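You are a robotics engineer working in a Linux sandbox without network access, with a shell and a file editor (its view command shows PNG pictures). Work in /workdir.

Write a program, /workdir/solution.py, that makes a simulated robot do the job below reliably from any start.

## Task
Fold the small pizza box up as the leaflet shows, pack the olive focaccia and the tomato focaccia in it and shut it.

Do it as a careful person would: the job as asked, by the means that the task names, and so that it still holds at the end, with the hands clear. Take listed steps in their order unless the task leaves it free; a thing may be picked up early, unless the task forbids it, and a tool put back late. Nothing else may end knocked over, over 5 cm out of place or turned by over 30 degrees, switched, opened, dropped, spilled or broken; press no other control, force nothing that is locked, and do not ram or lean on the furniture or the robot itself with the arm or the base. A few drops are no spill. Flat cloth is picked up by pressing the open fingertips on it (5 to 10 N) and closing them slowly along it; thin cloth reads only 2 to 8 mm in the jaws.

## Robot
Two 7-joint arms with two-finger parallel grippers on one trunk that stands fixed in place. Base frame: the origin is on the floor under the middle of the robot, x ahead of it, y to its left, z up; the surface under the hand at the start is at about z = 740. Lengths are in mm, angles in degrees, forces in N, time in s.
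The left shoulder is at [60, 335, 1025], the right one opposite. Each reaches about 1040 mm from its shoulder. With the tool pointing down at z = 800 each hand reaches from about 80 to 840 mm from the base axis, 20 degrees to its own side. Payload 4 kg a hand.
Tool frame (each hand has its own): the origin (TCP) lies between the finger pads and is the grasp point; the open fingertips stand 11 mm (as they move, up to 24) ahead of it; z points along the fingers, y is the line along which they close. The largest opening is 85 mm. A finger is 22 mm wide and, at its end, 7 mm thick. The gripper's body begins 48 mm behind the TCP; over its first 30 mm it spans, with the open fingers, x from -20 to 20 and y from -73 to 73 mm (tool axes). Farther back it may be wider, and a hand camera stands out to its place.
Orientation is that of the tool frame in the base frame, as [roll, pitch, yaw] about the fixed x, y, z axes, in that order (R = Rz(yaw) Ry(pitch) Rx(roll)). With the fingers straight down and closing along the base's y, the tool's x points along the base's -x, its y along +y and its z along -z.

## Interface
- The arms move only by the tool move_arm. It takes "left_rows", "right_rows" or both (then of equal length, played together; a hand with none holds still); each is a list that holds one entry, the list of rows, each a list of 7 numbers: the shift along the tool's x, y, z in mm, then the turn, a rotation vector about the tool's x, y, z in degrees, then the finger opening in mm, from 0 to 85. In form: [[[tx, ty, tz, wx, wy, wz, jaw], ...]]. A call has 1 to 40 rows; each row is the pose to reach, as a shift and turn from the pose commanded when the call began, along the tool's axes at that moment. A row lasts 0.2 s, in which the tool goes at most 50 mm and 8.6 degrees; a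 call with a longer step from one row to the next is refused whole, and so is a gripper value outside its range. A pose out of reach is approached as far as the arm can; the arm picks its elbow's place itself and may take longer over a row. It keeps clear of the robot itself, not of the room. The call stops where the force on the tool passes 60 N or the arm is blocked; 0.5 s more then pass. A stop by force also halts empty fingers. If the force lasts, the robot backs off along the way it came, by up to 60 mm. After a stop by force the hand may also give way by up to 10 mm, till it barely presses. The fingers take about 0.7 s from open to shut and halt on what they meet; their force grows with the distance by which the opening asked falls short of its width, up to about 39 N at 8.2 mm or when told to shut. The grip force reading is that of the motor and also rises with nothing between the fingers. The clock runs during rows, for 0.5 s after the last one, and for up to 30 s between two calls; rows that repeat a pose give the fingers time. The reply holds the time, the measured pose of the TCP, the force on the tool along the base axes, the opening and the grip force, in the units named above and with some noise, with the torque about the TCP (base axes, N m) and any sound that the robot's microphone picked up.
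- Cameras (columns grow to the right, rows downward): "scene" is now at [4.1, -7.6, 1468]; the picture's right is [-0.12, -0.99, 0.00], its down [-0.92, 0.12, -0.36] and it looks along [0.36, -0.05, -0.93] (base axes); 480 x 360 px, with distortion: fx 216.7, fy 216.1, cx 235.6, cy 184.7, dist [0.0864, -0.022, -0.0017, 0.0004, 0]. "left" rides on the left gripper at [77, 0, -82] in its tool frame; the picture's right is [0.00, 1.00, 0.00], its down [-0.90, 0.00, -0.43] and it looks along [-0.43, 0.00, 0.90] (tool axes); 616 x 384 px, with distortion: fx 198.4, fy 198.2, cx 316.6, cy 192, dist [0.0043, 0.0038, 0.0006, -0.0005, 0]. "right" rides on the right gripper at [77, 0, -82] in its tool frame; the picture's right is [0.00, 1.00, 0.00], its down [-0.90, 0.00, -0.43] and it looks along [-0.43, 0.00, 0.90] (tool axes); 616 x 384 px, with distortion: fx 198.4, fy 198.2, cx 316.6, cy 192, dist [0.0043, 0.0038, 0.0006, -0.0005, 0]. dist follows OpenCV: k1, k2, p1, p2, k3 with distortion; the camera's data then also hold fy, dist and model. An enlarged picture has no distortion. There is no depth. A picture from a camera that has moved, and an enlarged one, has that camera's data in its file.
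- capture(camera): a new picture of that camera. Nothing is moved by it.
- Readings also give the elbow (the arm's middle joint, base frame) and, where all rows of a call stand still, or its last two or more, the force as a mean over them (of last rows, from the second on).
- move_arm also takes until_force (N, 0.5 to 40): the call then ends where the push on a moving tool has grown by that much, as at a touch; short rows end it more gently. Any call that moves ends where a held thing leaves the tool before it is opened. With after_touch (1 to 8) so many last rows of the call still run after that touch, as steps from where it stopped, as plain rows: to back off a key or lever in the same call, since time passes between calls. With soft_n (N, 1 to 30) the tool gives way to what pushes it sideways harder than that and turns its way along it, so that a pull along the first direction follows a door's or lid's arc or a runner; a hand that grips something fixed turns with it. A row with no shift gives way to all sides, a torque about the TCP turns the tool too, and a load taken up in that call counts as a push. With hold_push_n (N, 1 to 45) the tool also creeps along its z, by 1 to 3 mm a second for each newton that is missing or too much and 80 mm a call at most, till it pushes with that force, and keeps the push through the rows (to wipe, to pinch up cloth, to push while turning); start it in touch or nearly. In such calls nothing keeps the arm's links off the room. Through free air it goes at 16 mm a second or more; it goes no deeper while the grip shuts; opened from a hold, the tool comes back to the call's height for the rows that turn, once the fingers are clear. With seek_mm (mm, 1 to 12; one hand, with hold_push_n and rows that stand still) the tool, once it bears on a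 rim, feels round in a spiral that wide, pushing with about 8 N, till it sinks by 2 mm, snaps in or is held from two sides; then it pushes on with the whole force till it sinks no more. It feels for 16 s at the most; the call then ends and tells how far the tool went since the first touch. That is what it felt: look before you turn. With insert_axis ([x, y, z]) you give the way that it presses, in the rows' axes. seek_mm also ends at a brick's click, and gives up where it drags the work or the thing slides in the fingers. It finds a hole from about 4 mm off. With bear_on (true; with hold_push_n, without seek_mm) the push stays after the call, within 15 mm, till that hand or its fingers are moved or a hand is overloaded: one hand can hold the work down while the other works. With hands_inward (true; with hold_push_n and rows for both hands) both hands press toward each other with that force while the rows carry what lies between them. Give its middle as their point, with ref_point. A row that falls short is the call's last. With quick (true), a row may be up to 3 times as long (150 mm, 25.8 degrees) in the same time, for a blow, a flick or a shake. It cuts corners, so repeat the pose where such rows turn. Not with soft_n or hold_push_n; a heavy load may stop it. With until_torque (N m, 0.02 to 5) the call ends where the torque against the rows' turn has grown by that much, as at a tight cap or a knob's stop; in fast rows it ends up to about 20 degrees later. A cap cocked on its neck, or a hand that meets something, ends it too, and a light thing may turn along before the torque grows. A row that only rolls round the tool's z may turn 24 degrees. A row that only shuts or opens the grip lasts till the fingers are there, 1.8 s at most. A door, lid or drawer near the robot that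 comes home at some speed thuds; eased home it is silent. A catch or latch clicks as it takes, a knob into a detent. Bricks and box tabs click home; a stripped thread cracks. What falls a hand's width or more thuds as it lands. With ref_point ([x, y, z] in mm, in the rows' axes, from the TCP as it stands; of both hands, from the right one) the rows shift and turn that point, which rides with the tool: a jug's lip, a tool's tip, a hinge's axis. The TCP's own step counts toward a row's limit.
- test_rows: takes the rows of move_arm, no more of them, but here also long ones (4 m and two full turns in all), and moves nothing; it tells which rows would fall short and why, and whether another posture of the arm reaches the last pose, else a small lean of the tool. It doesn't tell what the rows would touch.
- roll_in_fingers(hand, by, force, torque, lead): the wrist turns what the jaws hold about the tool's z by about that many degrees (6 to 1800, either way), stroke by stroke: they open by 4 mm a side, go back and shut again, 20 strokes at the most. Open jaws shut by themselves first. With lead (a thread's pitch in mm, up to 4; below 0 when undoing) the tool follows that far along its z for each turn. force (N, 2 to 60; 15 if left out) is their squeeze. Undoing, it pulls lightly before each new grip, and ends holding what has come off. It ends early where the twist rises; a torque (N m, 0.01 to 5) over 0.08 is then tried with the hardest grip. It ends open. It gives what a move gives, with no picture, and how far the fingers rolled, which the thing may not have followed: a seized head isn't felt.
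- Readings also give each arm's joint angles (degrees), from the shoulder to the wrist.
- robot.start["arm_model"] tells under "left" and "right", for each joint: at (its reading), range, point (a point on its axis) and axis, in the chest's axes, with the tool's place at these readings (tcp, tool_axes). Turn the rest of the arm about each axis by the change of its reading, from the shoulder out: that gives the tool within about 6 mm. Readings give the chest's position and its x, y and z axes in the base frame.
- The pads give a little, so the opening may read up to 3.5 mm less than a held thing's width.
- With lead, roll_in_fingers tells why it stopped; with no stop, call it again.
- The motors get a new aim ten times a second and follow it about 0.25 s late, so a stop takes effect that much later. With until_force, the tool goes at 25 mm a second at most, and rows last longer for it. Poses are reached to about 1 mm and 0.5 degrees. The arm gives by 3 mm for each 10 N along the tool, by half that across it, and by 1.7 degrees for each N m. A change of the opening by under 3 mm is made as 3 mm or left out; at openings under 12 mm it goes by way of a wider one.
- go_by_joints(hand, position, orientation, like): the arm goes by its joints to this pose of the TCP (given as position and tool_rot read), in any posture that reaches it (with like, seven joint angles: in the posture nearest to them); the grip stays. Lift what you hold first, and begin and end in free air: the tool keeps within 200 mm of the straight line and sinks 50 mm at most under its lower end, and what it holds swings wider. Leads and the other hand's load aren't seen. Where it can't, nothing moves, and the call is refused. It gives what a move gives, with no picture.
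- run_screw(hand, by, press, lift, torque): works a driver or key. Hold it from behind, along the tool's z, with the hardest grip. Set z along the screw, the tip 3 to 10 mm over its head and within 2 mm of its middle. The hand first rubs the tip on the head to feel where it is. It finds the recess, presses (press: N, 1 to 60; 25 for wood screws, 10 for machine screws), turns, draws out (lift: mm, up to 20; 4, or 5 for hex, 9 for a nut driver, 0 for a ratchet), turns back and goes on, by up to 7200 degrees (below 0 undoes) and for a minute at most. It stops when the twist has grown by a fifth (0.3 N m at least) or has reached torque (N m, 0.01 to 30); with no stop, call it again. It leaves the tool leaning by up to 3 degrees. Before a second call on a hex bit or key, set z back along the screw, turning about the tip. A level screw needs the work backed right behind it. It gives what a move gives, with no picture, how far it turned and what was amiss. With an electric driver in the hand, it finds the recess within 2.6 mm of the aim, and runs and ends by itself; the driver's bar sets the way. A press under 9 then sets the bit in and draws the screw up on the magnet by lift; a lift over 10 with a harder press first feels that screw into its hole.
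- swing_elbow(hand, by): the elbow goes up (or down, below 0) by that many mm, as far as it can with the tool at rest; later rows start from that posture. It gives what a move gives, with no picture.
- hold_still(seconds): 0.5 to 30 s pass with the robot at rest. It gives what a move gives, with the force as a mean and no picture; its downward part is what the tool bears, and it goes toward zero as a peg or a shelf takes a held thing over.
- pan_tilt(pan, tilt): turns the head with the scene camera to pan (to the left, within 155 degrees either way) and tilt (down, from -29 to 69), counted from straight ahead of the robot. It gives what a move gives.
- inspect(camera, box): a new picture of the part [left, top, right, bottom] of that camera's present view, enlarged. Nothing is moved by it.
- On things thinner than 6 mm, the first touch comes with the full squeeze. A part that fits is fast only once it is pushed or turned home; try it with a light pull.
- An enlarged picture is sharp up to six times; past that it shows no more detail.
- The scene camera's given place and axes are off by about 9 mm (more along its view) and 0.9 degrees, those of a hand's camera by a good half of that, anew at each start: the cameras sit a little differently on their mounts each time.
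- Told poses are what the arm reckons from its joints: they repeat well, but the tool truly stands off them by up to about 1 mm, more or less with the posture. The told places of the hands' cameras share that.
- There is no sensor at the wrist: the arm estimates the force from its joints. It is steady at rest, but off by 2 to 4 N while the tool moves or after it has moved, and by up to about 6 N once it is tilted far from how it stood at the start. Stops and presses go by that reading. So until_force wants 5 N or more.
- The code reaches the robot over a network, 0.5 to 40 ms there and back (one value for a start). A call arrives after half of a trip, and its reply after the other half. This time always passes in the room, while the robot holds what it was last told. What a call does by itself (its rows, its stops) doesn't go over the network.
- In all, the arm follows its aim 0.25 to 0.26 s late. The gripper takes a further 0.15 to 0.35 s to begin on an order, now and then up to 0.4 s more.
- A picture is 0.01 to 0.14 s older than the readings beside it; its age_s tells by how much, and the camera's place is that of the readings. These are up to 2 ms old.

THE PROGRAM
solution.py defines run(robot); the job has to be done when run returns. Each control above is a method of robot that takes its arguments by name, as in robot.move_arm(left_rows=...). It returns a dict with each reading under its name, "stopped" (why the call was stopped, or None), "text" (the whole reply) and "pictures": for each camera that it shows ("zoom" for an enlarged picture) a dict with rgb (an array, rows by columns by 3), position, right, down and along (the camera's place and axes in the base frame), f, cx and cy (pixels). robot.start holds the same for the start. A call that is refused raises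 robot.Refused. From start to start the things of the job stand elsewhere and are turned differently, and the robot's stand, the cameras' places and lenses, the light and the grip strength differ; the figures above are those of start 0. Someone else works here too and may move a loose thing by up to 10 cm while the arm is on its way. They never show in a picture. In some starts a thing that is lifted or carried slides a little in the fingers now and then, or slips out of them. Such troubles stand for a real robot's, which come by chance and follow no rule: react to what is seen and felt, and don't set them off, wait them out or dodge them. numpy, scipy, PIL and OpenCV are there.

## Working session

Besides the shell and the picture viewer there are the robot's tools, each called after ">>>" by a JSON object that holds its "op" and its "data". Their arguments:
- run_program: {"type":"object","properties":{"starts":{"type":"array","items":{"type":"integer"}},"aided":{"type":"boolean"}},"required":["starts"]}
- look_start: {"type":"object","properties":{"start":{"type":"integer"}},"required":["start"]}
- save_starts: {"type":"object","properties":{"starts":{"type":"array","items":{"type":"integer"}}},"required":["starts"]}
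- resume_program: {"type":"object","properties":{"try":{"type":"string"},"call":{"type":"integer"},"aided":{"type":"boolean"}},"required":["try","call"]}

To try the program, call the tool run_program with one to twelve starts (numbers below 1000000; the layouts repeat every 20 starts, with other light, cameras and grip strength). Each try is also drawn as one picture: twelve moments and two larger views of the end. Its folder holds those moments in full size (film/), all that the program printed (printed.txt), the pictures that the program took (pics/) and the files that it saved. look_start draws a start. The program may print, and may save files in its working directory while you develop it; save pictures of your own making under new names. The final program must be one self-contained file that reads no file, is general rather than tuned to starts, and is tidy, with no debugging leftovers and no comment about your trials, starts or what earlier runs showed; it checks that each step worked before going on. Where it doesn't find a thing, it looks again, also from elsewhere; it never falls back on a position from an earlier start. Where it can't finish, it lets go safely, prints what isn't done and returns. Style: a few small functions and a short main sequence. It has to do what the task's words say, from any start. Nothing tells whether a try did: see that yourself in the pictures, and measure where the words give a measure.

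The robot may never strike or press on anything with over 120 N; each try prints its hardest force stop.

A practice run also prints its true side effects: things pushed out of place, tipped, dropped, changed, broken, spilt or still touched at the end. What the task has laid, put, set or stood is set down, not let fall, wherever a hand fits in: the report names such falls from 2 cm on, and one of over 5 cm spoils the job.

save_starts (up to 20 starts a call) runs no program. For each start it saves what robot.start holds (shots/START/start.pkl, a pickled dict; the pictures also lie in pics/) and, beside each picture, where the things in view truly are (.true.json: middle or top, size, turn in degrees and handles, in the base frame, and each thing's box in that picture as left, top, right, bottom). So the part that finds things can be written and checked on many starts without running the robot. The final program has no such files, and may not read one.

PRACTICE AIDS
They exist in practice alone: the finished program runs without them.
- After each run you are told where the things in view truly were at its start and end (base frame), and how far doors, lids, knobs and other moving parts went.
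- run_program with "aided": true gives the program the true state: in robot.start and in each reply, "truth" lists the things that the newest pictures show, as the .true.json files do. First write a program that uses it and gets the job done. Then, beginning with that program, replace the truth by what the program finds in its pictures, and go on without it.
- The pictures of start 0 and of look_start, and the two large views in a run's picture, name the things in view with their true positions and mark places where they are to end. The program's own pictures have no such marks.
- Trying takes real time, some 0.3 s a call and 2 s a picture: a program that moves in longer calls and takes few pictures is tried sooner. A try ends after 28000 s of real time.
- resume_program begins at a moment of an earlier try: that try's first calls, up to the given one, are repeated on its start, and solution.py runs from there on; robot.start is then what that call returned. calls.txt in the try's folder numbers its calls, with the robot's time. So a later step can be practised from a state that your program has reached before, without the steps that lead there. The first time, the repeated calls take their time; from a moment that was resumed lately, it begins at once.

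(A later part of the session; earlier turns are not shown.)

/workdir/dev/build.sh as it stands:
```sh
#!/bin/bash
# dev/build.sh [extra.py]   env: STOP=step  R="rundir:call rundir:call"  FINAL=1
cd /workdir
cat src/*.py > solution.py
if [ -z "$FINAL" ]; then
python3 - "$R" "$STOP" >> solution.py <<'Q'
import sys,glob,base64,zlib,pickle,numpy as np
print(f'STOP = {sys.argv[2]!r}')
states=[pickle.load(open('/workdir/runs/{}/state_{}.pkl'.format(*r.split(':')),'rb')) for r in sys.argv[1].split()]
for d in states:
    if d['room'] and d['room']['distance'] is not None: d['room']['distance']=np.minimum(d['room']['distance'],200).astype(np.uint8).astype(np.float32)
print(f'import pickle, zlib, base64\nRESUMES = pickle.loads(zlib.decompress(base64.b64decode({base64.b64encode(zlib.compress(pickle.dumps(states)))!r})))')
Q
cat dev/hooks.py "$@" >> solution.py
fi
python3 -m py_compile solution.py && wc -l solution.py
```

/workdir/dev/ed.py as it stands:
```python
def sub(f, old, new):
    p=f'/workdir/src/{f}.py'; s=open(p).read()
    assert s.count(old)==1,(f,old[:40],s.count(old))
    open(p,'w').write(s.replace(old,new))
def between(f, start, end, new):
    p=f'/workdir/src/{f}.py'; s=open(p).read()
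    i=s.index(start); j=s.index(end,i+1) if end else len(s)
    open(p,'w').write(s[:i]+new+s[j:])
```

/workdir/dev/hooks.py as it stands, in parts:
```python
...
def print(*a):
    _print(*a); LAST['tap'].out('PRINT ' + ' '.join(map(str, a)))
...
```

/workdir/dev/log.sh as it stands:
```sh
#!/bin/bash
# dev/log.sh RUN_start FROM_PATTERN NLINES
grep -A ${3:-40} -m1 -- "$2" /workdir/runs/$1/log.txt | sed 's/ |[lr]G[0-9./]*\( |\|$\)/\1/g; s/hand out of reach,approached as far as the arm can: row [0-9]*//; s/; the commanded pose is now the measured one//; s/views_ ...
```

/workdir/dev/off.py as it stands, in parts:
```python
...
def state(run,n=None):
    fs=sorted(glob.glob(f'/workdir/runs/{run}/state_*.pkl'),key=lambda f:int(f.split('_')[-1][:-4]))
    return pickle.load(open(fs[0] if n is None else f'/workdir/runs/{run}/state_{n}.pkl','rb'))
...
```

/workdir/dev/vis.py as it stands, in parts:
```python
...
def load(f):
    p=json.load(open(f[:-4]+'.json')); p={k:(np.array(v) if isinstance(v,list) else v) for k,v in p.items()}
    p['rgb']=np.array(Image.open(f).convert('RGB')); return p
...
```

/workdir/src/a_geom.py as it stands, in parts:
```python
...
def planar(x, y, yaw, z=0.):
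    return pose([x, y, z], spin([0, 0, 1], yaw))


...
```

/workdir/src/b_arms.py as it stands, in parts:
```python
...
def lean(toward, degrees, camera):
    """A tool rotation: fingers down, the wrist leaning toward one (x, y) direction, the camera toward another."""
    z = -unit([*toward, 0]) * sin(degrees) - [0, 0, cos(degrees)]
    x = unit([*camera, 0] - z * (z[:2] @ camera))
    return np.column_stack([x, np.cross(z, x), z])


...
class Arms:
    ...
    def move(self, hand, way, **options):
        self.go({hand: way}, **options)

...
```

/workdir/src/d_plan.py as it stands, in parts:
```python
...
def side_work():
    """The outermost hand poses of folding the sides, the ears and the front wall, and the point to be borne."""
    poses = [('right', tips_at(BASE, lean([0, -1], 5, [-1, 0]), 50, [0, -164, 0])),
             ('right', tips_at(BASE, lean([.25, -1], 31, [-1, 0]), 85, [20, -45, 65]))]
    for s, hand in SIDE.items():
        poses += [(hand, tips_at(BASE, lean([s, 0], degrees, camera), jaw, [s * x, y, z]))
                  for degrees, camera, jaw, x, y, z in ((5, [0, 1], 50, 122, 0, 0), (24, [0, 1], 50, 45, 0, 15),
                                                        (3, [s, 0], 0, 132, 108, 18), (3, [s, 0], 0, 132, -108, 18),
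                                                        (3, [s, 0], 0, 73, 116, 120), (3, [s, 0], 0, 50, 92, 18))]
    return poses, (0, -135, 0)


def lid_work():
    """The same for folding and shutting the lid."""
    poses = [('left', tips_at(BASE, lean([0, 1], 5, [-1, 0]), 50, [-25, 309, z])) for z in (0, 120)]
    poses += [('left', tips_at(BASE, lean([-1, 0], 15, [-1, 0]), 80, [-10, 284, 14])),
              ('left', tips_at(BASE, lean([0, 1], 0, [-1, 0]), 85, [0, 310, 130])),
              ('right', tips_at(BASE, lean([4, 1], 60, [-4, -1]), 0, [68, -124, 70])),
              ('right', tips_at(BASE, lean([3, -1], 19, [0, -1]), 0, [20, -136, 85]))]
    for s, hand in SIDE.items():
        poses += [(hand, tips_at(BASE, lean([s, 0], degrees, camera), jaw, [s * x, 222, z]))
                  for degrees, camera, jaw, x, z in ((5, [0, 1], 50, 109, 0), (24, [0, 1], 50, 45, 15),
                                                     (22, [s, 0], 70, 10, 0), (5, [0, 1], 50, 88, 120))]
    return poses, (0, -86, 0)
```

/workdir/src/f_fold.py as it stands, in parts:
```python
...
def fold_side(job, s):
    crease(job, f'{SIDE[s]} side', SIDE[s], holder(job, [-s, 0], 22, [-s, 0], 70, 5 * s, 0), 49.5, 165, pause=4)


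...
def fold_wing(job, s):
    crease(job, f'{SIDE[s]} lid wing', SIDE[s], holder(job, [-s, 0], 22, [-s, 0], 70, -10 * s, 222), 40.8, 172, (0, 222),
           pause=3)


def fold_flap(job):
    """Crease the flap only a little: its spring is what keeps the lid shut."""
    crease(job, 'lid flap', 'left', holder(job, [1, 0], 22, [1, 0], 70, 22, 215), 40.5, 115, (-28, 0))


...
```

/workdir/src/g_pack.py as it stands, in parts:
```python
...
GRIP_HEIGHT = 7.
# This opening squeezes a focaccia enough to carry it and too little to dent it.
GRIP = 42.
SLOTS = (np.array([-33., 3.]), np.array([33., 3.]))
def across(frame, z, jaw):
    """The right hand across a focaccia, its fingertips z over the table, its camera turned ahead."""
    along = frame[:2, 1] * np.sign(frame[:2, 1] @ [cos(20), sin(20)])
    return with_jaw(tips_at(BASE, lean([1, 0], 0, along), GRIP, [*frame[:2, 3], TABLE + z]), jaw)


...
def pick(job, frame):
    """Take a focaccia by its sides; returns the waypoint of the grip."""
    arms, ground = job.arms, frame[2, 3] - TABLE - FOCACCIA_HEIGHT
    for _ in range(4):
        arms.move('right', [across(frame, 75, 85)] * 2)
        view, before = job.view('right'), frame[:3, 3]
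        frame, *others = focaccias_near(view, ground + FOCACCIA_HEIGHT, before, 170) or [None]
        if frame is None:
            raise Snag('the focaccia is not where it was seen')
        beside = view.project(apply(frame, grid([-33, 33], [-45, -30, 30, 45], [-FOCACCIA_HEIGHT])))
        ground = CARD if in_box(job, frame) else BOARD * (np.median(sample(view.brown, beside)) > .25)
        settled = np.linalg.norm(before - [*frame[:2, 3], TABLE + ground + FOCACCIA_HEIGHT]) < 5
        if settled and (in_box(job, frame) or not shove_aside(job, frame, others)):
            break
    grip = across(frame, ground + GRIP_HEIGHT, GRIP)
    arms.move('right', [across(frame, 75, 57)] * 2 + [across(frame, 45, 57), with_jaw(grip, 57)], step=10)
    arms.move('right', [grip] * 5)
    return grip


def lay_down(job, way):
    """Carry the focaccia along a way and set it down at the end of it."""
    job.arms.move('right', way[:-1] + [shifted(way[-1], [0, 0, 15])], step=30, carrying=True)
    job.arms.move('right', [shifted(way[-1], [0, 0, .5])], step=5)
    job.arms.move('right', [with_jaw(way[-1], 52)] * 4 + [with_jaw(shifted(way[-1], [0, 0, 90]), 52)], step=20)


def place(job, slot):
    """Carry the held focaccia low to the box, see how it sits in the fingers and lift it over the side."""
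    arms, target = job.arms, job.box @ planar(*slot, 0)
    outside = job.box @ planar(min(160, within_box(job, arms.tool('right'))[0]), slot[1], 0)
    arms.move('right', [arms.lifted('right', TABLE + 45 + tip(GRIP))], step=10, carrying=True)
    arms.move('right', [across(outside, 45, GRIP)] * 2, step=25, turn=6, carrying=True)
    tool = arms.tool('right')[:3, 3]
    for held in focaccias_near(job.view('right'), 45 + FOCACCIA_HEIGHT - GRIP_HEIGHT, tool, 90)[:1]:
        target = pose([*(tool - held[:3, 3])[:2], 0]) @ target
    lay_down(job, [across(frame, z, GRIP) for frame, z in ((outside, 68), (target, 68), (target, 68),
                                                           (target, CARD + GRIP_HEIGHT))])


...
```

>>> {"op": "resume_program", "data": {"try": "048_start35", "call": 281}}

```text
start 35: the program ran to its end; ended at 693 s after 126 calls; force stops 0; side effects: focaccia broken; picture: runs/053_start35/film.png
truly, at the start (base frame, mm): small pizza box middle [499.0, 70.0, 741.0], turned -122.0 degrees; olive focaccia middle [399.0, -223.0, 758.0], turned -20.0 degrees; small pizza box inside top [500.0, 69.0, 743.0], turned -122.0 degrees; tomato focaccia middle [478.0, -249.0, 758.0], turned -16.0 degrees; small pizza box front wall middle [409.0, 127.0, 741.0], turned to -0.0 degrees (shut 90.0, open 0.0); focaccia board middle [439.0, -236.0, 744.0], turned -18.0 degrees; small pizza box wall top middle [386.0, 142.0, 741.0], turned to -0.0 degrees (shut 90.0, open 0.0); small pizza box inner wall middle [362.0, 157.0, 741.0], turned to 0.0 degrees (shut 90.0, open 0.0); small pizza box right front ear middle [347.0, 32.0, 741.0], turned to -0.0 degrees (shut 90.0, open 0.0); small pizza box right side middle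 [438.0, -26.0, 741.0], turned to 0.0 degrees (shut 90.0, open 0.0); small pizza box left front ear middle [469.0, 223.0, 741.0], turned to -0.0 degrees (shut 90.0, open 0.0); small pizza box left side middle [560.0, 166.0, 741.0], turned to 0.0 degrees (shut 90.0, open 0.0); small pizza box back wall middle [588.0, 13.0, 741.0], turned to -0.0 degrees (shut 90.0, open 0.0); small pizza box right back ear middle [527.0, -82.0, 741.0], turned to 0.0 degrees (shut 90.0, open 0.0); small pizza box right lid wing middle [621.0, -130.0, 741.0], turned to 0.0 degrees (shut 90.0, open 0.0); small pizza box left back ear middle [649.0, 109.0, 741.0], turned to 0.0 degrees (shut 90.0, open 0.0)
truly, at the end (base frame, mm): small pizza box middle [366.0, 42.0, 741.0], turned -89.0 degrees; olive focaccia middle [400.0, -223.0, 758.0], turned -21.0 degrees; small pizza box inside top [368.0, 42.0, 743.0], turned -89.0 degrees; tomato focaccia middle [478.0, -249.0, 758.0], turned -16.0 degrees; focaccia board middle [439.0, -236.0, 744.0], turned -18.0 degrees; small pizza box left lid wing middle [533.0, 127.0, 839.0], turned to 99.3 degrees (shut 90.0, open 0.0); small pizza box right side middle [368.0, -47.0, 766.0], turned to 89.2 degrees (shut 90.0, open 0.0); small pizza box right back ear middle [443.0, -18.0, 766.0], turned to 95.7 degrees (shut 90.0, open 0.0); small pizza box left back ear middle [441.0, 105.0, 766.0], turned to 94.4 degrees (shut 90.0, open 0.0); small pizza box left side middle [365.0, 131.0, 766.0], turned to 89.2 degrees (shut 90.0, open 0.0); small pizza box lid middle [544.0, 45.0, 823.0], turned to -0.1 degrees (shut 90.0, open 0.0); small pizza box lid flap middle [603.0, 46.0, 892.0], turned to 47.8 degrees (shut 90.0, open 0.0); small pizza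 box right lid wing middle [536.0, -36.0, 839.0], turned to 99.2 degrees (shut 90.0, open 0.0); small pizza box back wall middle [467.0, 44.0, 758.0], turned to 40.4 degrees (shut 90.0, open 0.0); small pizza box wall top middle [288.0, 41.0, 791.0], turned to 85.9 degrees (shut 90.0, open 0.0); small pizza box inner wall middle [292.0, 41.0, 767.0], turned to 93.3 degrees (shut 90.0, open 0.0)
truly, parts that move: small pizza box front wall turns from 90 (shut) to 0 (open) degrees: -0 at the start, -0 to -0 on the way, -0 at the end; small pizza box wall top turns from 90 (shut) to 0 (open) degrees: -0 at the start, -0 to 85.9 on the way, 85.9 at the end; small pizza box inner wall turns from 90 (shut) to 0 (open) degrees: 0 at the start, 0 to 93.3 on the way, 93.3 at the end; small pizza box right front ear turns from 90 (shut) to 0 (open) degrees: -0 at the start, -0 to 89.6 on the way, 89.6 at the end; small pizza box right side turns from 90 (shut) to 0 (open) degrees: 0 at the start, 0 to 89.2 on the way, 89.2 at the end; small pizza box left front ear turns from 90 (shut) to 0 (open) degrees: -0 at the start, -0 to -0 on the way, -0 at the end; small pizza box left side turns from 90 (shut) to 0 (open) degrees: 0 at the start, 0 to 89.2 on the way, 89.2 at the end; small pizza box back wall turns from 90 (shut) to 0 (open) degrees: -0 at the start, -0 to 40.4 on the way, 40.4 at the end
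```

```bash
cd /workdir; cat runs/053_start35/log.txt
```

```text
A 41.6/6.3(1.1s) 42.0/0.0 42.3/0.2 open 57.7/0.0
A 42.3/0.7(1.1s) 42.3/0.3 42.3/0.1 open 57.7/0.1
A 42.3/0.2(1.3s) 42.3/0.3 42.3/0.0 open 57.7/0.1
A 42.3/0.1(1.1s) 42.3/0.1 42.3/0.1 open 57.7/0.1
A 42.3/0.0(1.3s) 42.3/0.1 42.3/0.0 open 57.7/0.0
A 42.3/0.0(1.3s) 42.3/0.1 42.3/0.0 open 57.7/0.1
A 42.3/0.1(1.1s) 42.3/0.0 42.3/0.2 open 57.7/0.1
B 48.3/0.1(1.1s) 45.5/0.1(1.3s) 42.3/0.0(1.2s) 42.3/0.1 42.3/0.1 open 57.7/0.0
B 48.3/0.1(1.2s) 45.5/0.2(1.2s) 42.3/0.2(1.2s) 42.3/0.1 42.3/0.1 open 57.7/0.0
B 48.3/0.0(1.1s) 44.4/0.0(1.2s) 42.0/1.3(1.3s) 42.0/0.6 42.0/1.4 open 56.7/0.0
B 47.9/0.3(1.2s) 44.8/0.0(1.2s) 42.3/1.0(1.2s) 42.3/0.6 42.3/1.0 open 57.0/0.0
B 47.9/0.1(1.1s) 45.1/0.2(1.3s) 42.3/1.2(1.2s) 42.3/0.9 42.3/0.6 open 57.7/0.0
B 48.3/0.0(1.2s) 45.5/0.2(1.2s) 42.3/0.5(1.2s) 42.3/0.3 42.3/0.4 open 57.7/0.0
B 48.3/0.0(1.1s) 45.5/0.1(1.2s) 42.3/0.0(1.3s) 42.3/0.1 42.3/0.0 open 57.7/0.2
C 43.8/0.0(1.2s) 43.8/0.1 43.8/0.1 open 57.7/0.2
C 43.8/0.0(1.1s) 43.8/0.1 43.8/0.1 open 57.7/0.0
C 43.8/0.0(1.2s) 43.8/0.0 43.8/0.0 open 57.7/0.1
C 43.8/0.0(1.2s) 43.8/0.1 43.8/0.2 open 57.7/0.0
C 43.8/0.1(1.1s) 43.8/0.0 43.8/0.1 open 57.7/0.2
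C 43.8/0.0(1.2s) 43.8/0.0 43.8/0.0 open 57.7/0.1
C 43.8/0.1(1.1s) 43.8/0.0 43.8/0.1 open 57.7/0.1
D 42.3/0.1(1.6s) 42.3/0.2 42.3/0.3 open 57.7/0.1
D 42.3/0.1(1.7s) 42.3/0.2 42.3/0.8 open 57.7/0.1
D 42.3/1.0(1.5s) 42.3/0.3 42.3/1.5 open 57.0/0.0
D 42.3/0.9(1.5s) 42.3/0.4 42.3/0.9 open 57.7/0.1
D 42.3/0.5(1.8s) 42.3/0.4 42.3/0.4 open 57.7/0.0
D 42.3/1.1(1.8s) 42.0/1.5 42.0/0.5 open 57.0/0.1
D 42.0/0.7(1.7s) 42.0/1.0 42.0/1.4 open 57.0/0.1
```

```bash
cd /workdir; cat > solution.py <<'E'
def run(robot):
    f = open('log.txt', 'w')
    def jaw(*js): return robot.move_arm(right_rows=[[[0, 0, 0, 0, 0, 0, j] for j in js]])
    def show(r): return f"{r['right_opening']:.1f}/{r['right_grasp_force']:.1f}" + ('!' if r['stopped'] else '')
    for ask in (46, 45, 44.5, 44, 43.5, 43, 42.5, 42):
        out = []
        for k in range(5):
            jaw(50)
            out.append(show(jaw(ask)) + ',' + show(robot.hold_still(seconds=.5)).split('/')[1])
        f.write(f"{ask}: {'  '.join(out)}\n"); f.flush()
    jaw(57)
E
python3 - <<'E'
import json,glob
for s in range(0,20,3):
    for f in glob.glob(f'/workdir/shots/{s}/pics/*scene*.true.json'):
        d=json.load(open(f)); d=d if isinstance(d,list) else d.get('things',d)
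        print(s,[t.get('size') for t in d if 'focaccia' in t['name'] and 'board' not in t['name']])
E
```

```text
0 [[46.0, 110.0, 19.0], [46.0, 110.0, 19.0]]
3 [[46.0, 110.0, 19.0], [46.0, 110.0, 19.0]]
6 [[46.0, 110.0, 19.0], [46.0, 110.0, 19.0]]
9 [[46.0, 110.0, 19.0], [46.0, 110.0, 19.0]]
12 [[46.0, 110.0, 19.0], [46.0, 110.0, 19.0]]
15 [[46.0, 110.0, 19.0], [46.0, 110.0, 19.0]]
18 [[46.0, 110.0, 19.0], [46.0, 110.0, 19.0]]
```

>>> {"op": "resume_program", "data": {"try": "048_start35", "call": 281}}

```text
start 35: the program ran to its end; ended at 682 s after 121 calls; force stops 0; side effects: none; picture: runs/054_start35/film.png
truly, at the start (base frame, mm): small pizza box middle [499.0, 70.0, 741.0], turned -122.0 degrees; olive focaccia middle [399.0, -223.0, 758.0], turned -20.0 degrees; small pizza box inside top [500.0, 69.0, 743.0], turned -122.0 degrees; tomato focaccia middle [478.0, -249.0, 758.0], turned -16.0 degrees; small pizza box front wall middle [409.0, 127.0, 741.0], turned to -0.0 degrees (shut 90.0, open 0.0); focaccia board middle [439.0, -236.0, 744.0], turned -18.0 degrees; small pizza box wall top middle [386.0, 142.0, 741.0], turned to -0.0 degrees (shut 90.0, open 0.0); small pizza box inner wall middle [362.0, 157.0, 741.0], turned to 0.0 degrees (shut 90.0, open 0.0); small pizza box right front ear middle [347.0, 32.0, 741.0], turned to -0.0 degrees (shut 90.0, open 0.0); small pizza box right side middle [438.0, -26.0, 741.0], turned to 0.0 degrees (shut 90.0, open 0.0); small pizza box left front ear middle [469.0, 223.0, 741.0], turned to -0.0 degrees (shut 90.0, open 0.0); small pizza box left side middle [560.0, 166.0, 741.0], turned to 0.0 degrees (shut 90.0, open 0.0); small pizza box back wall middle [588.0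, 13.0, 741.0], turned to -0.0 degrees (shut 90.0, open 0.0); small pizza box right back ear middle [527.0, -82.0, 741.0], turned to 0.0 degrees (shut 90.0, open 0.0); small pizza box right lid wing middle [621.0, -130.0, 741.0], turned to 0.0 degrees (shut 90.0, open 0.0); small pizza box left back ear middle [649.0, 109.0, 741.0], turned to 0.0 degrees (shut 90.0, open 0.0)
truly, at the end (base frame, mm): small pizza box middle [366.0, 42.0, 741.0], turned -89.0 degrees; olive focaccia middle [399.0, -223.0, 758.0], turned -21.0 degrees; small pizza box inside top [368.0, 42.0, 743.0], turned -89.0 degrees; tomato focaccia middle [479.0, -249.0, 758.0], turned -16.0 degrees; focaccia board middle [439.0, -236.0, 744.0], turned -18.0 degrees; small pizza box left lid wing middle [533.0, 127.0, 839.0], turned to 99.3 degrees (shut 90.0, open 0.0); small pizza box right side middle [368.0, -47.0, 766.0], turned to 89.2 degrees (shut 90.0, open 0.0); small pizza box right back ear middle [443.0, -18.0, 766.0], turned to 95.7 degrees (shut 90.0, open 0.0); small pizza box left back ear middle [441.0, 105.0, 766.0], turned to 94.4 degrees (shut 90.0, open 0.0); small pizza box left side middle [365.0, 131.0, 766.0], turned to 89.2 degrees (shut 90.0, open 0.0); small pizza box lid middle [544.0, 45.0, 823.0], turned to -0.1 degrees (shut 90.0, open 0.0); small pizza box lid flap middle [603.0, 46.0, 892.0], turned to 47.8 degrees (shut 90.0, open 0.0); small pizza box right lid wing middle [536.0, -36.0, 839.0], turned to 99.2 degrees (shut 90.0, open 0.0); small pizza box back wall middle [467.0, 44.0, 758.0], turned to 40.4 degrees (shut 90.0, open 0.0); small pizza box wall top middle [288.0, 41.0, 791.0], turned to 85.9 degrees (shut 90.0, open 0.0); small pizza box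 inner wall middle [292.0, 41.0, 767.0], turned to 93.3 degrees (shut 90.0, open 0.0)
truly, parts that move: small pizza box front wall turns from 90 (shut) to 0 (open) degrees: -0 at the start, -0 to -0 on the way, -0 at the end; small pizza box wall top turns from 90 (shut) to 0 (open) degrees: -0 at the start, -0 to 85.9 on the way, 85.9 at the end; small pizza box inner wall turns from 90 (shut) to 0 (open) degrees: 0 at the start, 0 to 93.3 on the way, 93.3 at the end; small pizza box right front ear turns from 90 (shut) to 0 (open) degrees: -0 at the start, -0 to -0 on the way, -0 at the end; small pizza box right side turns from 90 (shut) to 0 (open) degrees: 0 at the start, 0 to 89.2 on the way, 89.2 at the end; small pizza box left front ear turns from 90 (shut) to 0 (open) degrees: -0 at the start, -0 to -0 on the way, -0 at the end; small pizza box left side turns from 90 (shut) to 0 (open) degrees: 0 at the start, 0 to 89.2 on the way, 89.2 at the end; small pizza box back wall turns from 90 (shut) to 0 (open) degrees: -0 at the start, -0 to 40.4 on the way, 40.4 at the end
```

```bash
cd /workdir; cat runs/054_start35/log.txt
```

```text
46: 46.5/0.1,0.1  46.5/0.0,0.0  46.5/0.0,0.0  46.5/0.0,0.0  46.5/0.0,0.1
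45: 45.5/0.8,1.0  45.5/0.4,0.3  44.8/0.7,0.7  45.1/0.8,0.9  45.1/0.3,1.0
44.5: 44.8/1.0,1.3  45.1/1.1,1.5  43.0/2.6,1.6  43.0/1.7,2.0  44.4/1.4,1.3
44: 43.0/2.2,2.6  44.4/1.7,1.3  42.7/1.5,2.6  44.1/1.4,1.3  44.4/1.1,0.7
43.5: 44.1/1.4,1.6  42.3/3.0,2.4  43.8/1.2,1.3  44.1/1.7,1.7  43.8/0.1!,0.4
43: 43.0/0.7,1.1  43.0/1.2,0.9  43.8/0.7,1.2  43.8/0.7,0.5  43.0/0.6,1.4
42.5: 41.3/1.6,2.1  43.0/1.1,0.9  42.3/0.8,1.3  43.0/1.2,0.9  43.0/0.9,0.3
42: 42.3/1.5,1.0  41.3/2.0,2.3  42.3/1.6,1.5  40.9/3.2,3.2  41.3/1.9,2.5
```

```bash
cd /workdir
cat > /tmp/e.py <<'E'
exec(open('dev/ed.py').read())
sub('g_pack','''# This opening squeezes a focaccia enough to carry it and too little to dent it.
GRIP = 42.''','''# About this opening squeezes a focaccia enough to carry it and too little to dent it.
GRIP = 44.''')
between('g_pack','    grip = across(frame, ground + GRIP_HEIGHT, GRIP)','def lay_down','''    arms.move('right', [across(frame, z, 57) for z in (75, 75, 45, ground + GRIP_HEIGHT)], step=10)
    for jaw in np.arange(GRIP, GRIP - 4, -1):
        arms.move('right', [across(frame, ground + GRIP_HEIGHT, 48)])
        arms.move('right', [across(frame, ground + GRIP_HEIGHT, jaw)] * 3)
        if arms.state['right_grasp_force'] > .8:
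            break
    return arms.goal['right']


''')
sub('g_pack',"    arms, target = job.arms, job.box @ planar(*slot, 0)\n","    arms, jaw, target = job.arms, job.arms.goal['right'][1], job.box @ planar(*slot, 0)\n")
sub('g_pack',"[across(outside, 45, GRIP)] * 2","[across(outside, 45, jaw)] * 2")
sub('g_pack',"[across(frame, z, GRIP) for frame, z in ((outside, 68), (target, 68), (target, 68),\n                                                           (target","[across(frame, z, jaw) for frame, z in ((outside, 68), (target, 68), (target, 68),\n                                                          (target")
E
python3 /tmp/e.py; dev/log.sh 048_start35 "## fold_side" 19 150;  dev/log.sh 048_start36 "## fold_side .1" 50 150; grep -c "==" runs/048_start*/log.txt
```

```text
24 ## fold_side [-1]
25 hold_down:682  E[33,17]
27 press:296 box=(494,25,741,-95) |rF[-1,0,17]
28 press:300  |rF[-4,-5,32]
29 press:300  |rF[-4,-5,36]
30 crease:784  |lF[-2,0,5] |rF[-4,-5,36]
31 crease:785  |lF[-2,14,7] |rF[-4,-5,36]
32 crease:786 LS=44 |lF[0,14,6] |rF[-4,-5,36]
33 crease:789 LS=18 |rF[-4,-5,36]
34 crease:790 LBE=-3 LFE=-3 LS=136 |lF[-1,4,8] |rF[-5,-5,37]
35 crease:793 LBE=-33 LFE=-33 LS=147 |lF[2,6,4] |rF[-5,-5,37]
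36 crease:795 LBE=-28 LFE=-28 LS=146 |lF[2,6,4] |rF[-5,-5,37]
37 crease:796 LBE=-10 LFE=-10 LS=68 |rF[-5,-5,35]
38 look:666 box=(494,25,742,-94) TEXT stopped in row 3 (right hand): the held thing left the tool
39 look:666  E[54,45]
40 look:666  E[61,55]
44 == look t=88 box=[494.2,25.5,-95.1] err=[-0.5,0.2,-1.1]  share=0.98
60 ## fold_side [1]
61 hold_down:682  E[5,44]
63 press:296  |lF[-2,0,22]
64 press:300  |lF[-2,4,36]
65 press:300  |lF[-2,4,36]
66 crease:784  |lF[0,1,29] |rF[-1,-1,8]
67 crease:785 box=(440,303,741,-101) |lF[0,1,26] |rF[-5,-15,10]
68 crease:786 LS=84 box=(441,308,741,-101) |lF[1,3,21]
PRINT fold_side: the edge of the right side slipped off the finger
69 let_go:287  |lF[1,3,20]
70 let_go:287 box=(441,308,742,-101) |lF[-1,0,-4] TEXT stopped in row 7 (left hand): the held thing left the tool
72 look:666  E[29,64] |lF[0,-1,-4]
77 == look t=132 box=[441.3,307.7,-100.9] err=[0.2,0.4,0.1]  share=0.91
78 hold_down:682  E[5,38]
80 press:296 box=(441,308,741,-101) |lF[0,-1,22]
81 press:300  |lF[-1,2,34]
82 press:300  |lF[0,1,33]
83 crease:784  |lF[0,-1,24] |rF[-1,0,8]
84 crease:785 box=(441,310,741,-101) |lF[0,1,24] |rF[-3,-13,9]
85 crease:786 RS=4 box=(442,312,741,-101) |lF[1,4,23]
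PRINT fold_side: the edge of the right side slipped off the finger
86 let_go:287  |lF[2,4,23]
87 let_go:287 box=(442,312,742,-101) TEXT stopped in row 7 (left hand): the held thing left the tool
89 look:666  E[30,59]
92 spread:227  E[35,68]
94 == look t=162 box=[442.2,312.3,-100.8] err=[-0.3,0.1,0.2]  share=0.95
95 hold_down:682  E[5,45]
97 press:296 box=(442,312,741,-101) |lF[-4,0,22]
98 press:300  |lF[-3,1,32]
99 press:300  |lF[0,-1,32]
100 crease:784  |lF[0,-1,31] |rF[-2,1,7]
101 crease:785  |lF[0,-1,31] |rF[-5,-11,9]
102 crease:786 RS=47 box=(442,313,741,-101) |lF[0,0,31] |rF[-3,-9,4]
103 crease:789 RS=17 |lF[0,0,32]
104 crease:790 RS=134 box=(442,314,741,-101) |lF[-2,0,30] |rF[-1,0,6]
105 crease:793 RBE=-27 RFE=-27 RS=146 box=(443,316,741,-101) |lF[-2,2,30] |rF[-2,-6,5]
106 crease:795 RBE=-26 RFE=-26 RS=145 |lF[-2,3,30] |rF[-2,-6,5]
107 crease:796 RBE=-11 RFE=-11 RS=84 |lF[-2,2,30]
108 look:666 box=(443,316,742,-101) |lF[0,-1,-3] TEXT stopped in row 3 (left hand): the held thing left the tool
109 look:666  E[29,64] |lF[-2,0,-3]
110 look:666  |lF[-1,0,-3]
runs/048_start21/log.txt:10
runs/048_start22/log.txt:18
runs/048_start24/log.txt:26
runs/048_start26/log.txt:18
runs/048_start29/log.txt:21
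runs/048_start30/log.txt:18
runs/048_start32/log.txt:17
runs/048_start35/log.txt:18
runs/048_start36/log.txt:22
runs/048_start37/log.txt:19
```

```bash
cd /workdir; sed -n '/^63 /,/^68 /p;/^80 /,/^85 /p;/^97 /,/^102 /p' runs/048_start36/log.txt | cut -c1-130; for s in 21 22 24 26 29 30 32 35 36 37; do echo "$s: $(grep -E 'crease:78[56] ' runs/048_start$s/log.txt | python3 -c "
import sys,re
o=[]
for l in sys.stdin:
    if ':786' not in l: continue
    F={h:[int(x) for x in v.split(',')] for h,v in re.findall(r'\|([lr])F\[(.*?)\]',l)}; G=dict(re.findall(r'\|([lr])G([\d.]+)',l))
    h=max(F,key=lambda h:F[h][2]); a=re.search(r' (LS|RS|IW|LLW|RLW|LF)=(\d+)',l)
    o.append(f\"{a[1]+a[2] if a else '-'} {F[h][2]}N j{float(G.get(h,0)):.0f}\")
print('; '.join(o))")"; done; for s in 22 24 26 29 30 32 35 37; do echo "$s: $(grep 'crease:796' runs/048_start$s/log.txt | grep -oE ' (LS|RS|LLW|RLW|LF)=[0-9]+' | tr -d '\n')"; done
```

```text
63 press:296  |lF[-2,0,22] |lG76.0/10
64 press:300  |lF[-2,4,36] |lG76.4/18
65 press:300  |lF[-2,4,36] |lG76.8/18
66 crease:784  |lF[0,1,29] |lG83.1/16 |rF[-1,-1,8]
67 crease:785 box=(440,303,741,-101) |lF[0,1,26] |lG85.4/15 |rF[-5,-15,10] |rG55.8/10
68 crease:786 LS=84 box=(441,308,741,-101) |lF[1,3,21] |lG87.8/13
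80 press:296 box=(441,308,741,-101) |lF[0,-1,22] |lG76.0/9
81 press:300  |lF[-1,2,34] |lG77.2/16
82 press:300  |lF[0,1,33] |lG80.0/17
83 crease:784  |lF[0,-1,24] |lG87.4/15 |rF[-1,0,8] |rG51.1/1
84 crease:785 box=(441,310,741,-101) |lF[0,1,24] |lG87.8/14 |rF[-3,-13,9] |rG53.8/8
85 crease:786 RS=4 box=(442,312,741,-101) |lF[1,4,23] |lG87.8/14
97 press:296 box=(442,312,741,-101) |lF[-4,0,22] |lG76.4/11
98 press:300  |lF[-3,1,32] |lG78.8/18
99 press:300  |lF[0,-1,32] |lG87.8/15
100 crease:784  |lF[0,-1,31] |lG87.8/15 |rF[-2,1,7]
101 crease:785  |lF[0,-1,31] |lG87.8/14 |rF[-5,-11,9] |rG53.8/8
102 crease:786 RS=47 box=(442,313,741,-101) |lF[0,0,31] |lG87.8/15 |rF[-3,-9,4] |rG53.0/6
21: LS44 36N j76; RS45 36N j76; IW1 6N j0; - 36N j56; IW1 4N j0; - 40N j54; IW1 4N j0; - 42N j54; IW1 1N j50; - 40N j54
22: LS44 34N j77; RS42 37N j77; IW26 38N j55; LLW44 32N j76; RLW44 37N j76; LF52 30N j76
24: LS46 36N j77; RS42 39N j76; IW24 38N j54; LLW44 33N j76; RLW44 35N j77; LF53 32N j75
26: LS48 34N j73; RS45 38N j72; IW1 6N j0; - 46N j52; IW22 38N j53; LLW46 32N j73; RLW43 39N j74; LF53 34N j73
29: LS46 34N j76; RS44 38N j75; IW1 5N j0; IW14 38N j59; IW1 5N j0; IW15 40N j54; LLW45 31N j76; RLW43 35N j76; LF51 32N j75
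30: LS45 37N j75; RS43 35N j76; IW25 37N j55; LLW44 34N j75; RLW41 36N j78; LF50 34N j76
32: LS46 35N j73; RS44 36N j73; IW26 36N j52; LLW43 33N j73; RLW44 37N j73; LF49 33N j73
35: LS44 36N j74; RS44 36N j74; IW29 37N j52; LLW46 35N j73; RLW43 36N j74; LF52 35N j74
36: LS47 32N j78; LS84 21N j88; RS4 23N j88; RS47 31N j88; IW17 36N j56; LLW44 32N j76; RLW40 27N j87; LF49 31N j76
37: LS44 27N j88; RS42 36N j77; IW24 36N j56; LLW44 32N j78; RLW40 34N j76; LF51 33N j77
22:  LS=85 RS=85 LLW=100 RLW=99 LF=55
24:  LS=84 RS=85 LLW=99 RLW=99 LF=55
26:  LS=88 RS=92 LLW=99 RLW=99 LF=56
29:  LS=67 LS=88 RS=93 LLW=99 RLW=99
30:  LS=86 RS=84 LLW=100 RLW=99
32:  LS=85 RS=87 LLW=99 RLW=99 LF=54
35:  LS=68 LS=89 RS=86 LLW=99 RLW=99 LF=57
37:  LS=84 RS=84 LLW=100 RLW=99
```

```bash
cd /workdir; cat > /tmp/e.py <<'E'
exec(open('dev/ed.py').read())
sub('f_fold','[-s, 0], 70, 5 * s, 0)','[-s, 0], 85, 5 * s, 0)')
sub('f_fold','[-s, 0], 70, -10 * s, 222)','[-s, 0], 85, -10 * s, 220)')
sub('f_fold','[1, 0], 70, 22, 215)','[1, 0], 85, 22, 208)')
sub('d_plan','(22, [s, 0], 70, 10, 0)','(22, [s, 0], 85, 10, 0)')
sub('d_plan',"lean([0, -1], 5, [-1, 0]), 50, [0, -164, 0])","lean([0, -1], 7, [-1, 0]), 76, [0, -153, 0])")
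E
python3 /tmp/e.py; dev/build.sh
```

```text
1283 solution.py
```

>>> {"op": "run_program", "data": {"starts": [41,56,49,25,28,31,34,39,38,23,33,20], "aided": true}}

```text
start 41: the program ran to its end; ended at 653 s after 344 calls; force stops 0; side effects: none; picture: runs/055_start41/film.png
truly, at the start (base frame, mm): small pizza box middle [502.0, 124.0, 741.0], turned -93.0 degrees; olive focaccia middle [619.0, -170.0, 758.0], turned -163.0 degrees; small pizza box inside top [504.0, 124.0, 743.0], turned -93.0 degrees; tomato focaccia middle [540.0, -198.0, 758.0], turned -159.0 degrees; small pizza box left side middle [509.0, 238.0, 741.0], turned to 0.0 degrees (shut 90.0, open 0.0); small pizza box left back ear middle [615.0, 231.0, 741.0], turned to 0.0 degrees (shut 90.0, open 0.0); small pizza box left front ear middle [402.0, 244.0, 741.0], turned to -0.0 degrees (shut 90.0, open 0.0); small pizza box front wall middle [396.0, 131.0, 741.0], turned to -0.0 degrees (shut 90.0, open 0.0); small pizza box back wall middle [608.0, 118.0, 741.0], turned to -0.0 degrees (shut 90.0, open 0.0); small pizza box wall top middle [368.0, 132.0, 741.0], turned to -0.0 degrees (shut 90.0, open 0.0); small pizza box inner wall middle [341.0, 134.0, 741.0], turned to -0.0 degrees (shut 90.0, open 0.0); small pizza box right side middle [496.0, 11.0, 741.0], turned to 0.0 degrees (shut 90.0, open 0.0); small pizza box left lid wing middle [719.0, 215.0, 741.0], turned to 0.0 degrees (shut 90.0, open 0.0); small pizza box right back ear middle [601.0, 5.0, 741.0], turned to 0.0 degrees (shut 90.0, open 0.0); small pizza box right front ear middle [388.0, 17.0, 741.0], turned to -0.0 degrees (shut 90.0, open 0.0); small pizza box lid middle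 [709.0, 112.0, 741.0], turned to 0.0 degrees (shut 90.0, open 0.0)
truly, at the end (base frame, mm): small pizza box middle [409.0, 53.0, 741.0], turned -77.0 degrees; small pizza box inside top [410.0, 54.0, 743.0], turned -77.0 degrees; small pizza box right lid wing middle [431.0, -25.0, 768.0], turned to 99.1 degrees (shut 90.0, open 0.0); small pizza box right side middle [429.0, -33.0, 766.0], turned to 89.6 degrees (shut 90.0, open 0.0); small pizza box left lid wing middle [394.0, 133.0, 768.0], turned to 100.1 degrees (shut 90.0, open 0.0); small pizza box left side middle [388.0, 140.0, 766.0], turned to 89.6 degrees (shut 90.0, open 0.0); small pizza box lid middle [415.0, 55.0, 787.0], turned to 94.2 degrees (shut 90.0, open 0.0); small pizza box back wall middle [489.0, 72.0, 766.0], turned to 88.3 degrees (shut 90.0, open 0.0); small pizza box right front ear middle [346.0, -23.0, 766.0], turned to 89.6 degrees (shut 90.0, open 0.0); small pizza box wall top middle [332.0, 35.0, 791.0], turned to 86.7 degrees (shut 90.0, open 0.0); focaccia board middle [579.0, -184.0, 744.0], turned -161.0 degrees; small pizza box inner wall middle [336.0, 36.0, 767.0], turned to 92.4 degrees (shut 90.0, open 0.0); small pizza box lid flap middle [340.0, 37.0, 764.0], turned to 85.6 degrees (shut 90.0, open 0.0); small pizza box front wall middle [329.0, 34.0, 766.0], turned to 89.4 degrees (shut 90.0, open 0.0); small pizza box left front ear middle [318.0, 94.0, 766.0], turned to 89.6 degrees (shut 90.0, open 0.0); pizza box leaflet middle [727.0, 513.0, 873.0], turned -105.0 degrees
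truly, parts that move: small pizza box left side turns from 90 (shut) to 0 (open) degrees: 0 at the start, 0 to 150.2 on the way, 89.6 at the end; small pizza box left back ear turns from 90 (shut) to 0 (open) degrees: 0 at the start, -44.7 to 171.9 on the way, 89.5 at the end; small pizza box left front ear turns from 90 (shut) to 0 (open) degrees: -0 at the start, -44.7 to 146.2 on the way, 89.6 at the end; small pizza box front wall turns from 90 (shut) to 0 (open) degrees: -0 at the start, -0 to 90.6 on the way, 89.4 at the end; small pizza box back wall turns from 90 (shut) to 0 (open) degrees: -0 at the start, -1.2 to 90.7 on the way, 88.3 at the end; small pizza box wall top turns from 90 (shut) to 0 (open) degrees: -0 at the start, -0.5 to 90.3 on the way, 86.7 at the end; small pizza box inner wall turns from 90 (shut) to 0 (open) degrees: -0 at the start, -0.8 to 141.5 on the way, 92.4 at the end; small pizza box right side turns from 90 (shut) to 0 (open) degrees: 0 at the start, 0 to 148.4 on the way, 89.6 at the end
curl_front: the edge of the inner wall slipped off the finger

start 56: the program ran to its end; ended at 667 s after 362 calls; force stops 1, the hardest at 87 N; side effects: none; picture: runs/055_start56/film.png
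truly, at the start (base frame, mm): small pizza box middle [493.0, 309.0, 741.0], turned -87.0 degrees; olive focaccia middle [479.0, -7.0, 758.0], turned 106.0 degrees; small pizza box inside top [495.0, 310.0, 743.0], turned -87.0 degrees; tomato focaccia middle [453.0, 73.0, 758.0], turned 110.0 degrees; small pizza box left side middle [488.0, 423.0, 741.0], turned to 0.0 degrees (shut 90.0, open 0.0); focaccia board middle [466.0, 33.0, 744.0], turned 108.0 degrees; small pizza box left front ear middle [381.0, 418.0, 741.0], turned to -0.0 degrees (shut 90.0, open 0.0); small pizza box left back ear middle [594.0, 428.0, 741.0], turned to 0.0 degrees (shut 90.0, open 0.0); small pizza box front wall middle [387.0, 305.0, 741.0], turned to -0.0 degrees (shut 90.0, open 0.0); small pizza box wall top middle [359.0, 303.0, 741.0], turned to -0.0 degrees (shut 90.0, open 0.0); small pizza box back wall middle [600.0, 314.0, 741.0], turned to -0.0 degrees (shut 90.0, open 0.0); small pizza box inner wall middle [332.0, 302.0, 741.0], turned to 0.0 degrees (shut 90.0, open 0.0); small pizza box right front ear middle [391.0, 191.0, 741.0], turned to -0.0 degrees (shut 90.0, open 0.0); small pizza box right side middle [499.0, 196.0, 741.0], turned to 0.0 degrees (shut 90.0, open 0.0); small pizza box left lid wing middle [699.0, 422.0, 741.0], turned to 0.0 degrees (shut 90.0, open 0.0); small pizza box lid middle [700.0, 319.0, 741.0], turned to 0.0 degrees (shut 90.0, open 0.0)
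truly, at the end (base frame, mm): small pizza box middle [377.0, 290.0, 741.0], turned -99.0 degrees; small pizza box inside top [379.0, 290.0, 743.0], turned -99.0 degrees; small pizza box left lid wing middle [395.0, 370.0, 768.0], turned to 99.0 degrees (shut 90.0, open 0.0); small pizza box left side middle [391.0, 378.0, 766.0], turned to 89.8 degrees (shut 90.0, open 0.0); small pizza box right lid wing middle [369.0, 209.0, 768.0], turned to 98.9 degrees (shut 90.0, open 0.0); small pizza box right side middle [363.0, 202.0, 766.0], turned to 90.2 degrees (shut 90.0, open 0.0); small pizza box lid middle [384.0, 289.0, 787.0], turned to 94.8 degrees (shut 90.0, open 0.0); focaccia board middle [466.0, 27.0, 744.0], turned 106.0 degrees; small pizza box back wall middle [458.0, 277.0, 766.0], turned to 87.6 degrees (shut 90.0, open 0.0); small pizza box wall top middle [299.0, 302.0, 790.0], turned to 94.8 degrees (shut 90.0, open 0.0); small pizza box lid flap middle [308.0, 301.0, 764.0], turned to 84.8 degrees (shut 90.0, open 0.0); small pizza box inner wall middle [303.0, 302.0, 766.0], turned to 84.3 degrees (shut 90.0, open 0.0); small pizza box front wall middle [296.0, 303.0, 766.0], turned to 89.5 degrees (shut 90.0, open 0.0); pizza box leaflet middle [706.0, 660.0, 873.0], turned -89.0 degrees
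truly, parts that move: small pizza box left side turns from 90 (shut) to 0 (open) degrees: 0 at the start, 0 to 148 on the way, 89.8 at the end; small pizza box left front ear turns from 90 (shut) to 0 (open) degrees: -0 at the start, -35.1 to 146.5 on the way, 89.6 at the end; small pizza box left back ear turns from 90 (shut) to 0 (open) degrees: 0 at the start, -35.1 to 171.1 on the way, 89.4 at the end; small pizza box front wall turns from 90 (shut) to 0 (open) degrees: -0 at the start, -0 to 90.5 on the way, 89.5 at the end; small pizza box wall top turns from 90 (shut) to 0 (open) degrees: -0 at the start, -0 to 135.7 on the way, 94.8 at the end; small pizza box back wall turns from 90 (shut) to 0 (open) degrees: -0 at the start, -2.1 to 90.7 on the way, 87.6 at the end; small pizza box inner wall turns from 90 (shut) to 0 (open) degrees: 0 at the start, 0 to 108 on the way, 84.3 at the end; small pizza box right front ear turns from 90 (shut) to 0 (open) degrees: -0 at the start, -76.7 to 146.2 on the way, 89.6 at the end
fold_side: stopped in row 14 (right hand): the force on the tool passed its limit at 87 N (the readings are from after the stop); the commanded pose is now the measured one
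Packing: right hand out of reach, approached as far as the arm can: row 2 (row 2: joint 4 at its end (1 is at the shoulder); short by 15.0 mm and 1.0 degrees)

start 49: the program ran to its end; ended at 685 s after 366 calls; force stops 0; side effects: none; picture: runs/055_start49/film.png
truly, at the start (base frame, mm): small pizza box middle [506.0, 229.0, 741.0], turned -94.0 degrees; olive focaccia middle [586.0, -69.0, 758.0], turned 74.0 degrees; small pizza box inside top [507.0, 229.0, 743.0], turned -94.0 degrees; tomato focaccia middle [606.0, 13.0, 758.0], turned 78.0 degrees; small pizza box left side middle [514.0, 342.0, 741.0], turned to 0.0 degrees (shut 90.0, open 0.0); small pizza box left front ear middle [407.0, 350.0, 741.0], turned to -0.0 degrees (shut 90.0, open 0.0); small pizza box left back ear middle [619.0, 335.0, 741.0], turned to 0.0 degrees (shut 90.0, open 0.0); focaccia board middle [596.0, -28.0, 744.0], turned 76.0 degrees; small pizza box front wall middle [400.0, 237.0, 741.0], turned to -0.0 degrees (shut 90.0, open 0.0); small pizza box back wall middle [612.0, 221.0, 741.0], turned to -0.0 degrees (shut 90.0, open 0.0); small pizza box wall top middle [372.0, 239.0, 741.0], turned to -0.0 degrees (shut 90.0, open 0.0); small pizza box inner wall middle [344.0, 241.0, 741.0], turned to -0.0 degrees (shut 90.0, open 0.0); small pizza box right side middle [497.0, 116.0, 741.0], turned to 0.0 degrees (shut 90.0, open 0.0); small pizza box left lid wing middle [723.0, 317.0, 741.0], turned to 0.0 degrees (shut 90.0, open 0.0); small pizza box right front ear middle [390.0, 124.0, 741.0], turned to -0.0 degrees (shut 90.0, open 0.0); small pizza box right back ear middle [603.0, 108.0, 741.0], turned to 0.0 degrees (shut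 90.0, open 0.0)
truly, at the end (base frame, mm): small pizza box middle [409.0, 256.0, 741.0], turned -100.0 degrees; small pizza box inside top [411.0, 256.0, 743.0], turned -100.0 degrees; small pizza box left lid wing middle [428.0, 336.0, 768.0], turned to 98.9 degrees (shut 90.0, open 0.0); small pizza box left side middle [425.0, 344.0, 766.0], turned to 89.6 degrees (shut 90.0, open 0.0); small pizza box right lid wing middle [399.0, 175.0, 768.0], turned to 98.9 degrees (shut 90.0, open 0.0); small pizza box right side middle [393.0, 168.0, 766.0], turned to 89.6 degrees (shut 90.0, open 0.0); small pizza box lid middle [415.0, 255.0, 787.0], turned to 94.0 degrees (shut 90.0, open 0.0); small pizza box back wall middle [490.0, 242.0, 766.0], turned to 88.5 degrees (shut 90.0, open 0.0); small pizza box wall top middle [332.0, 270.0, 791.0], turned to 88.8 degrees (shut 90.0, open 0.0); small pizza box inner wall middle [336.0, 269.0, 767.0], turned to 90.4 degrees (shut 90.0, open 0.0); small pizza box lid flap middle [340.0, 269.0, 764.0], turned to 85.8 degrees (shut 90.0, open 0.0); small pizza box front wall middle [329.0, 271.0, 766.0], turned to 89.4 degrees (shut 90.0, open 0.0); focaccia board middle [596.0, -28.0, 744.0], turned 76.0 degrees; pizza box leaflet middle [751.0, 602.0, 873.0], turned -85.0 degrees
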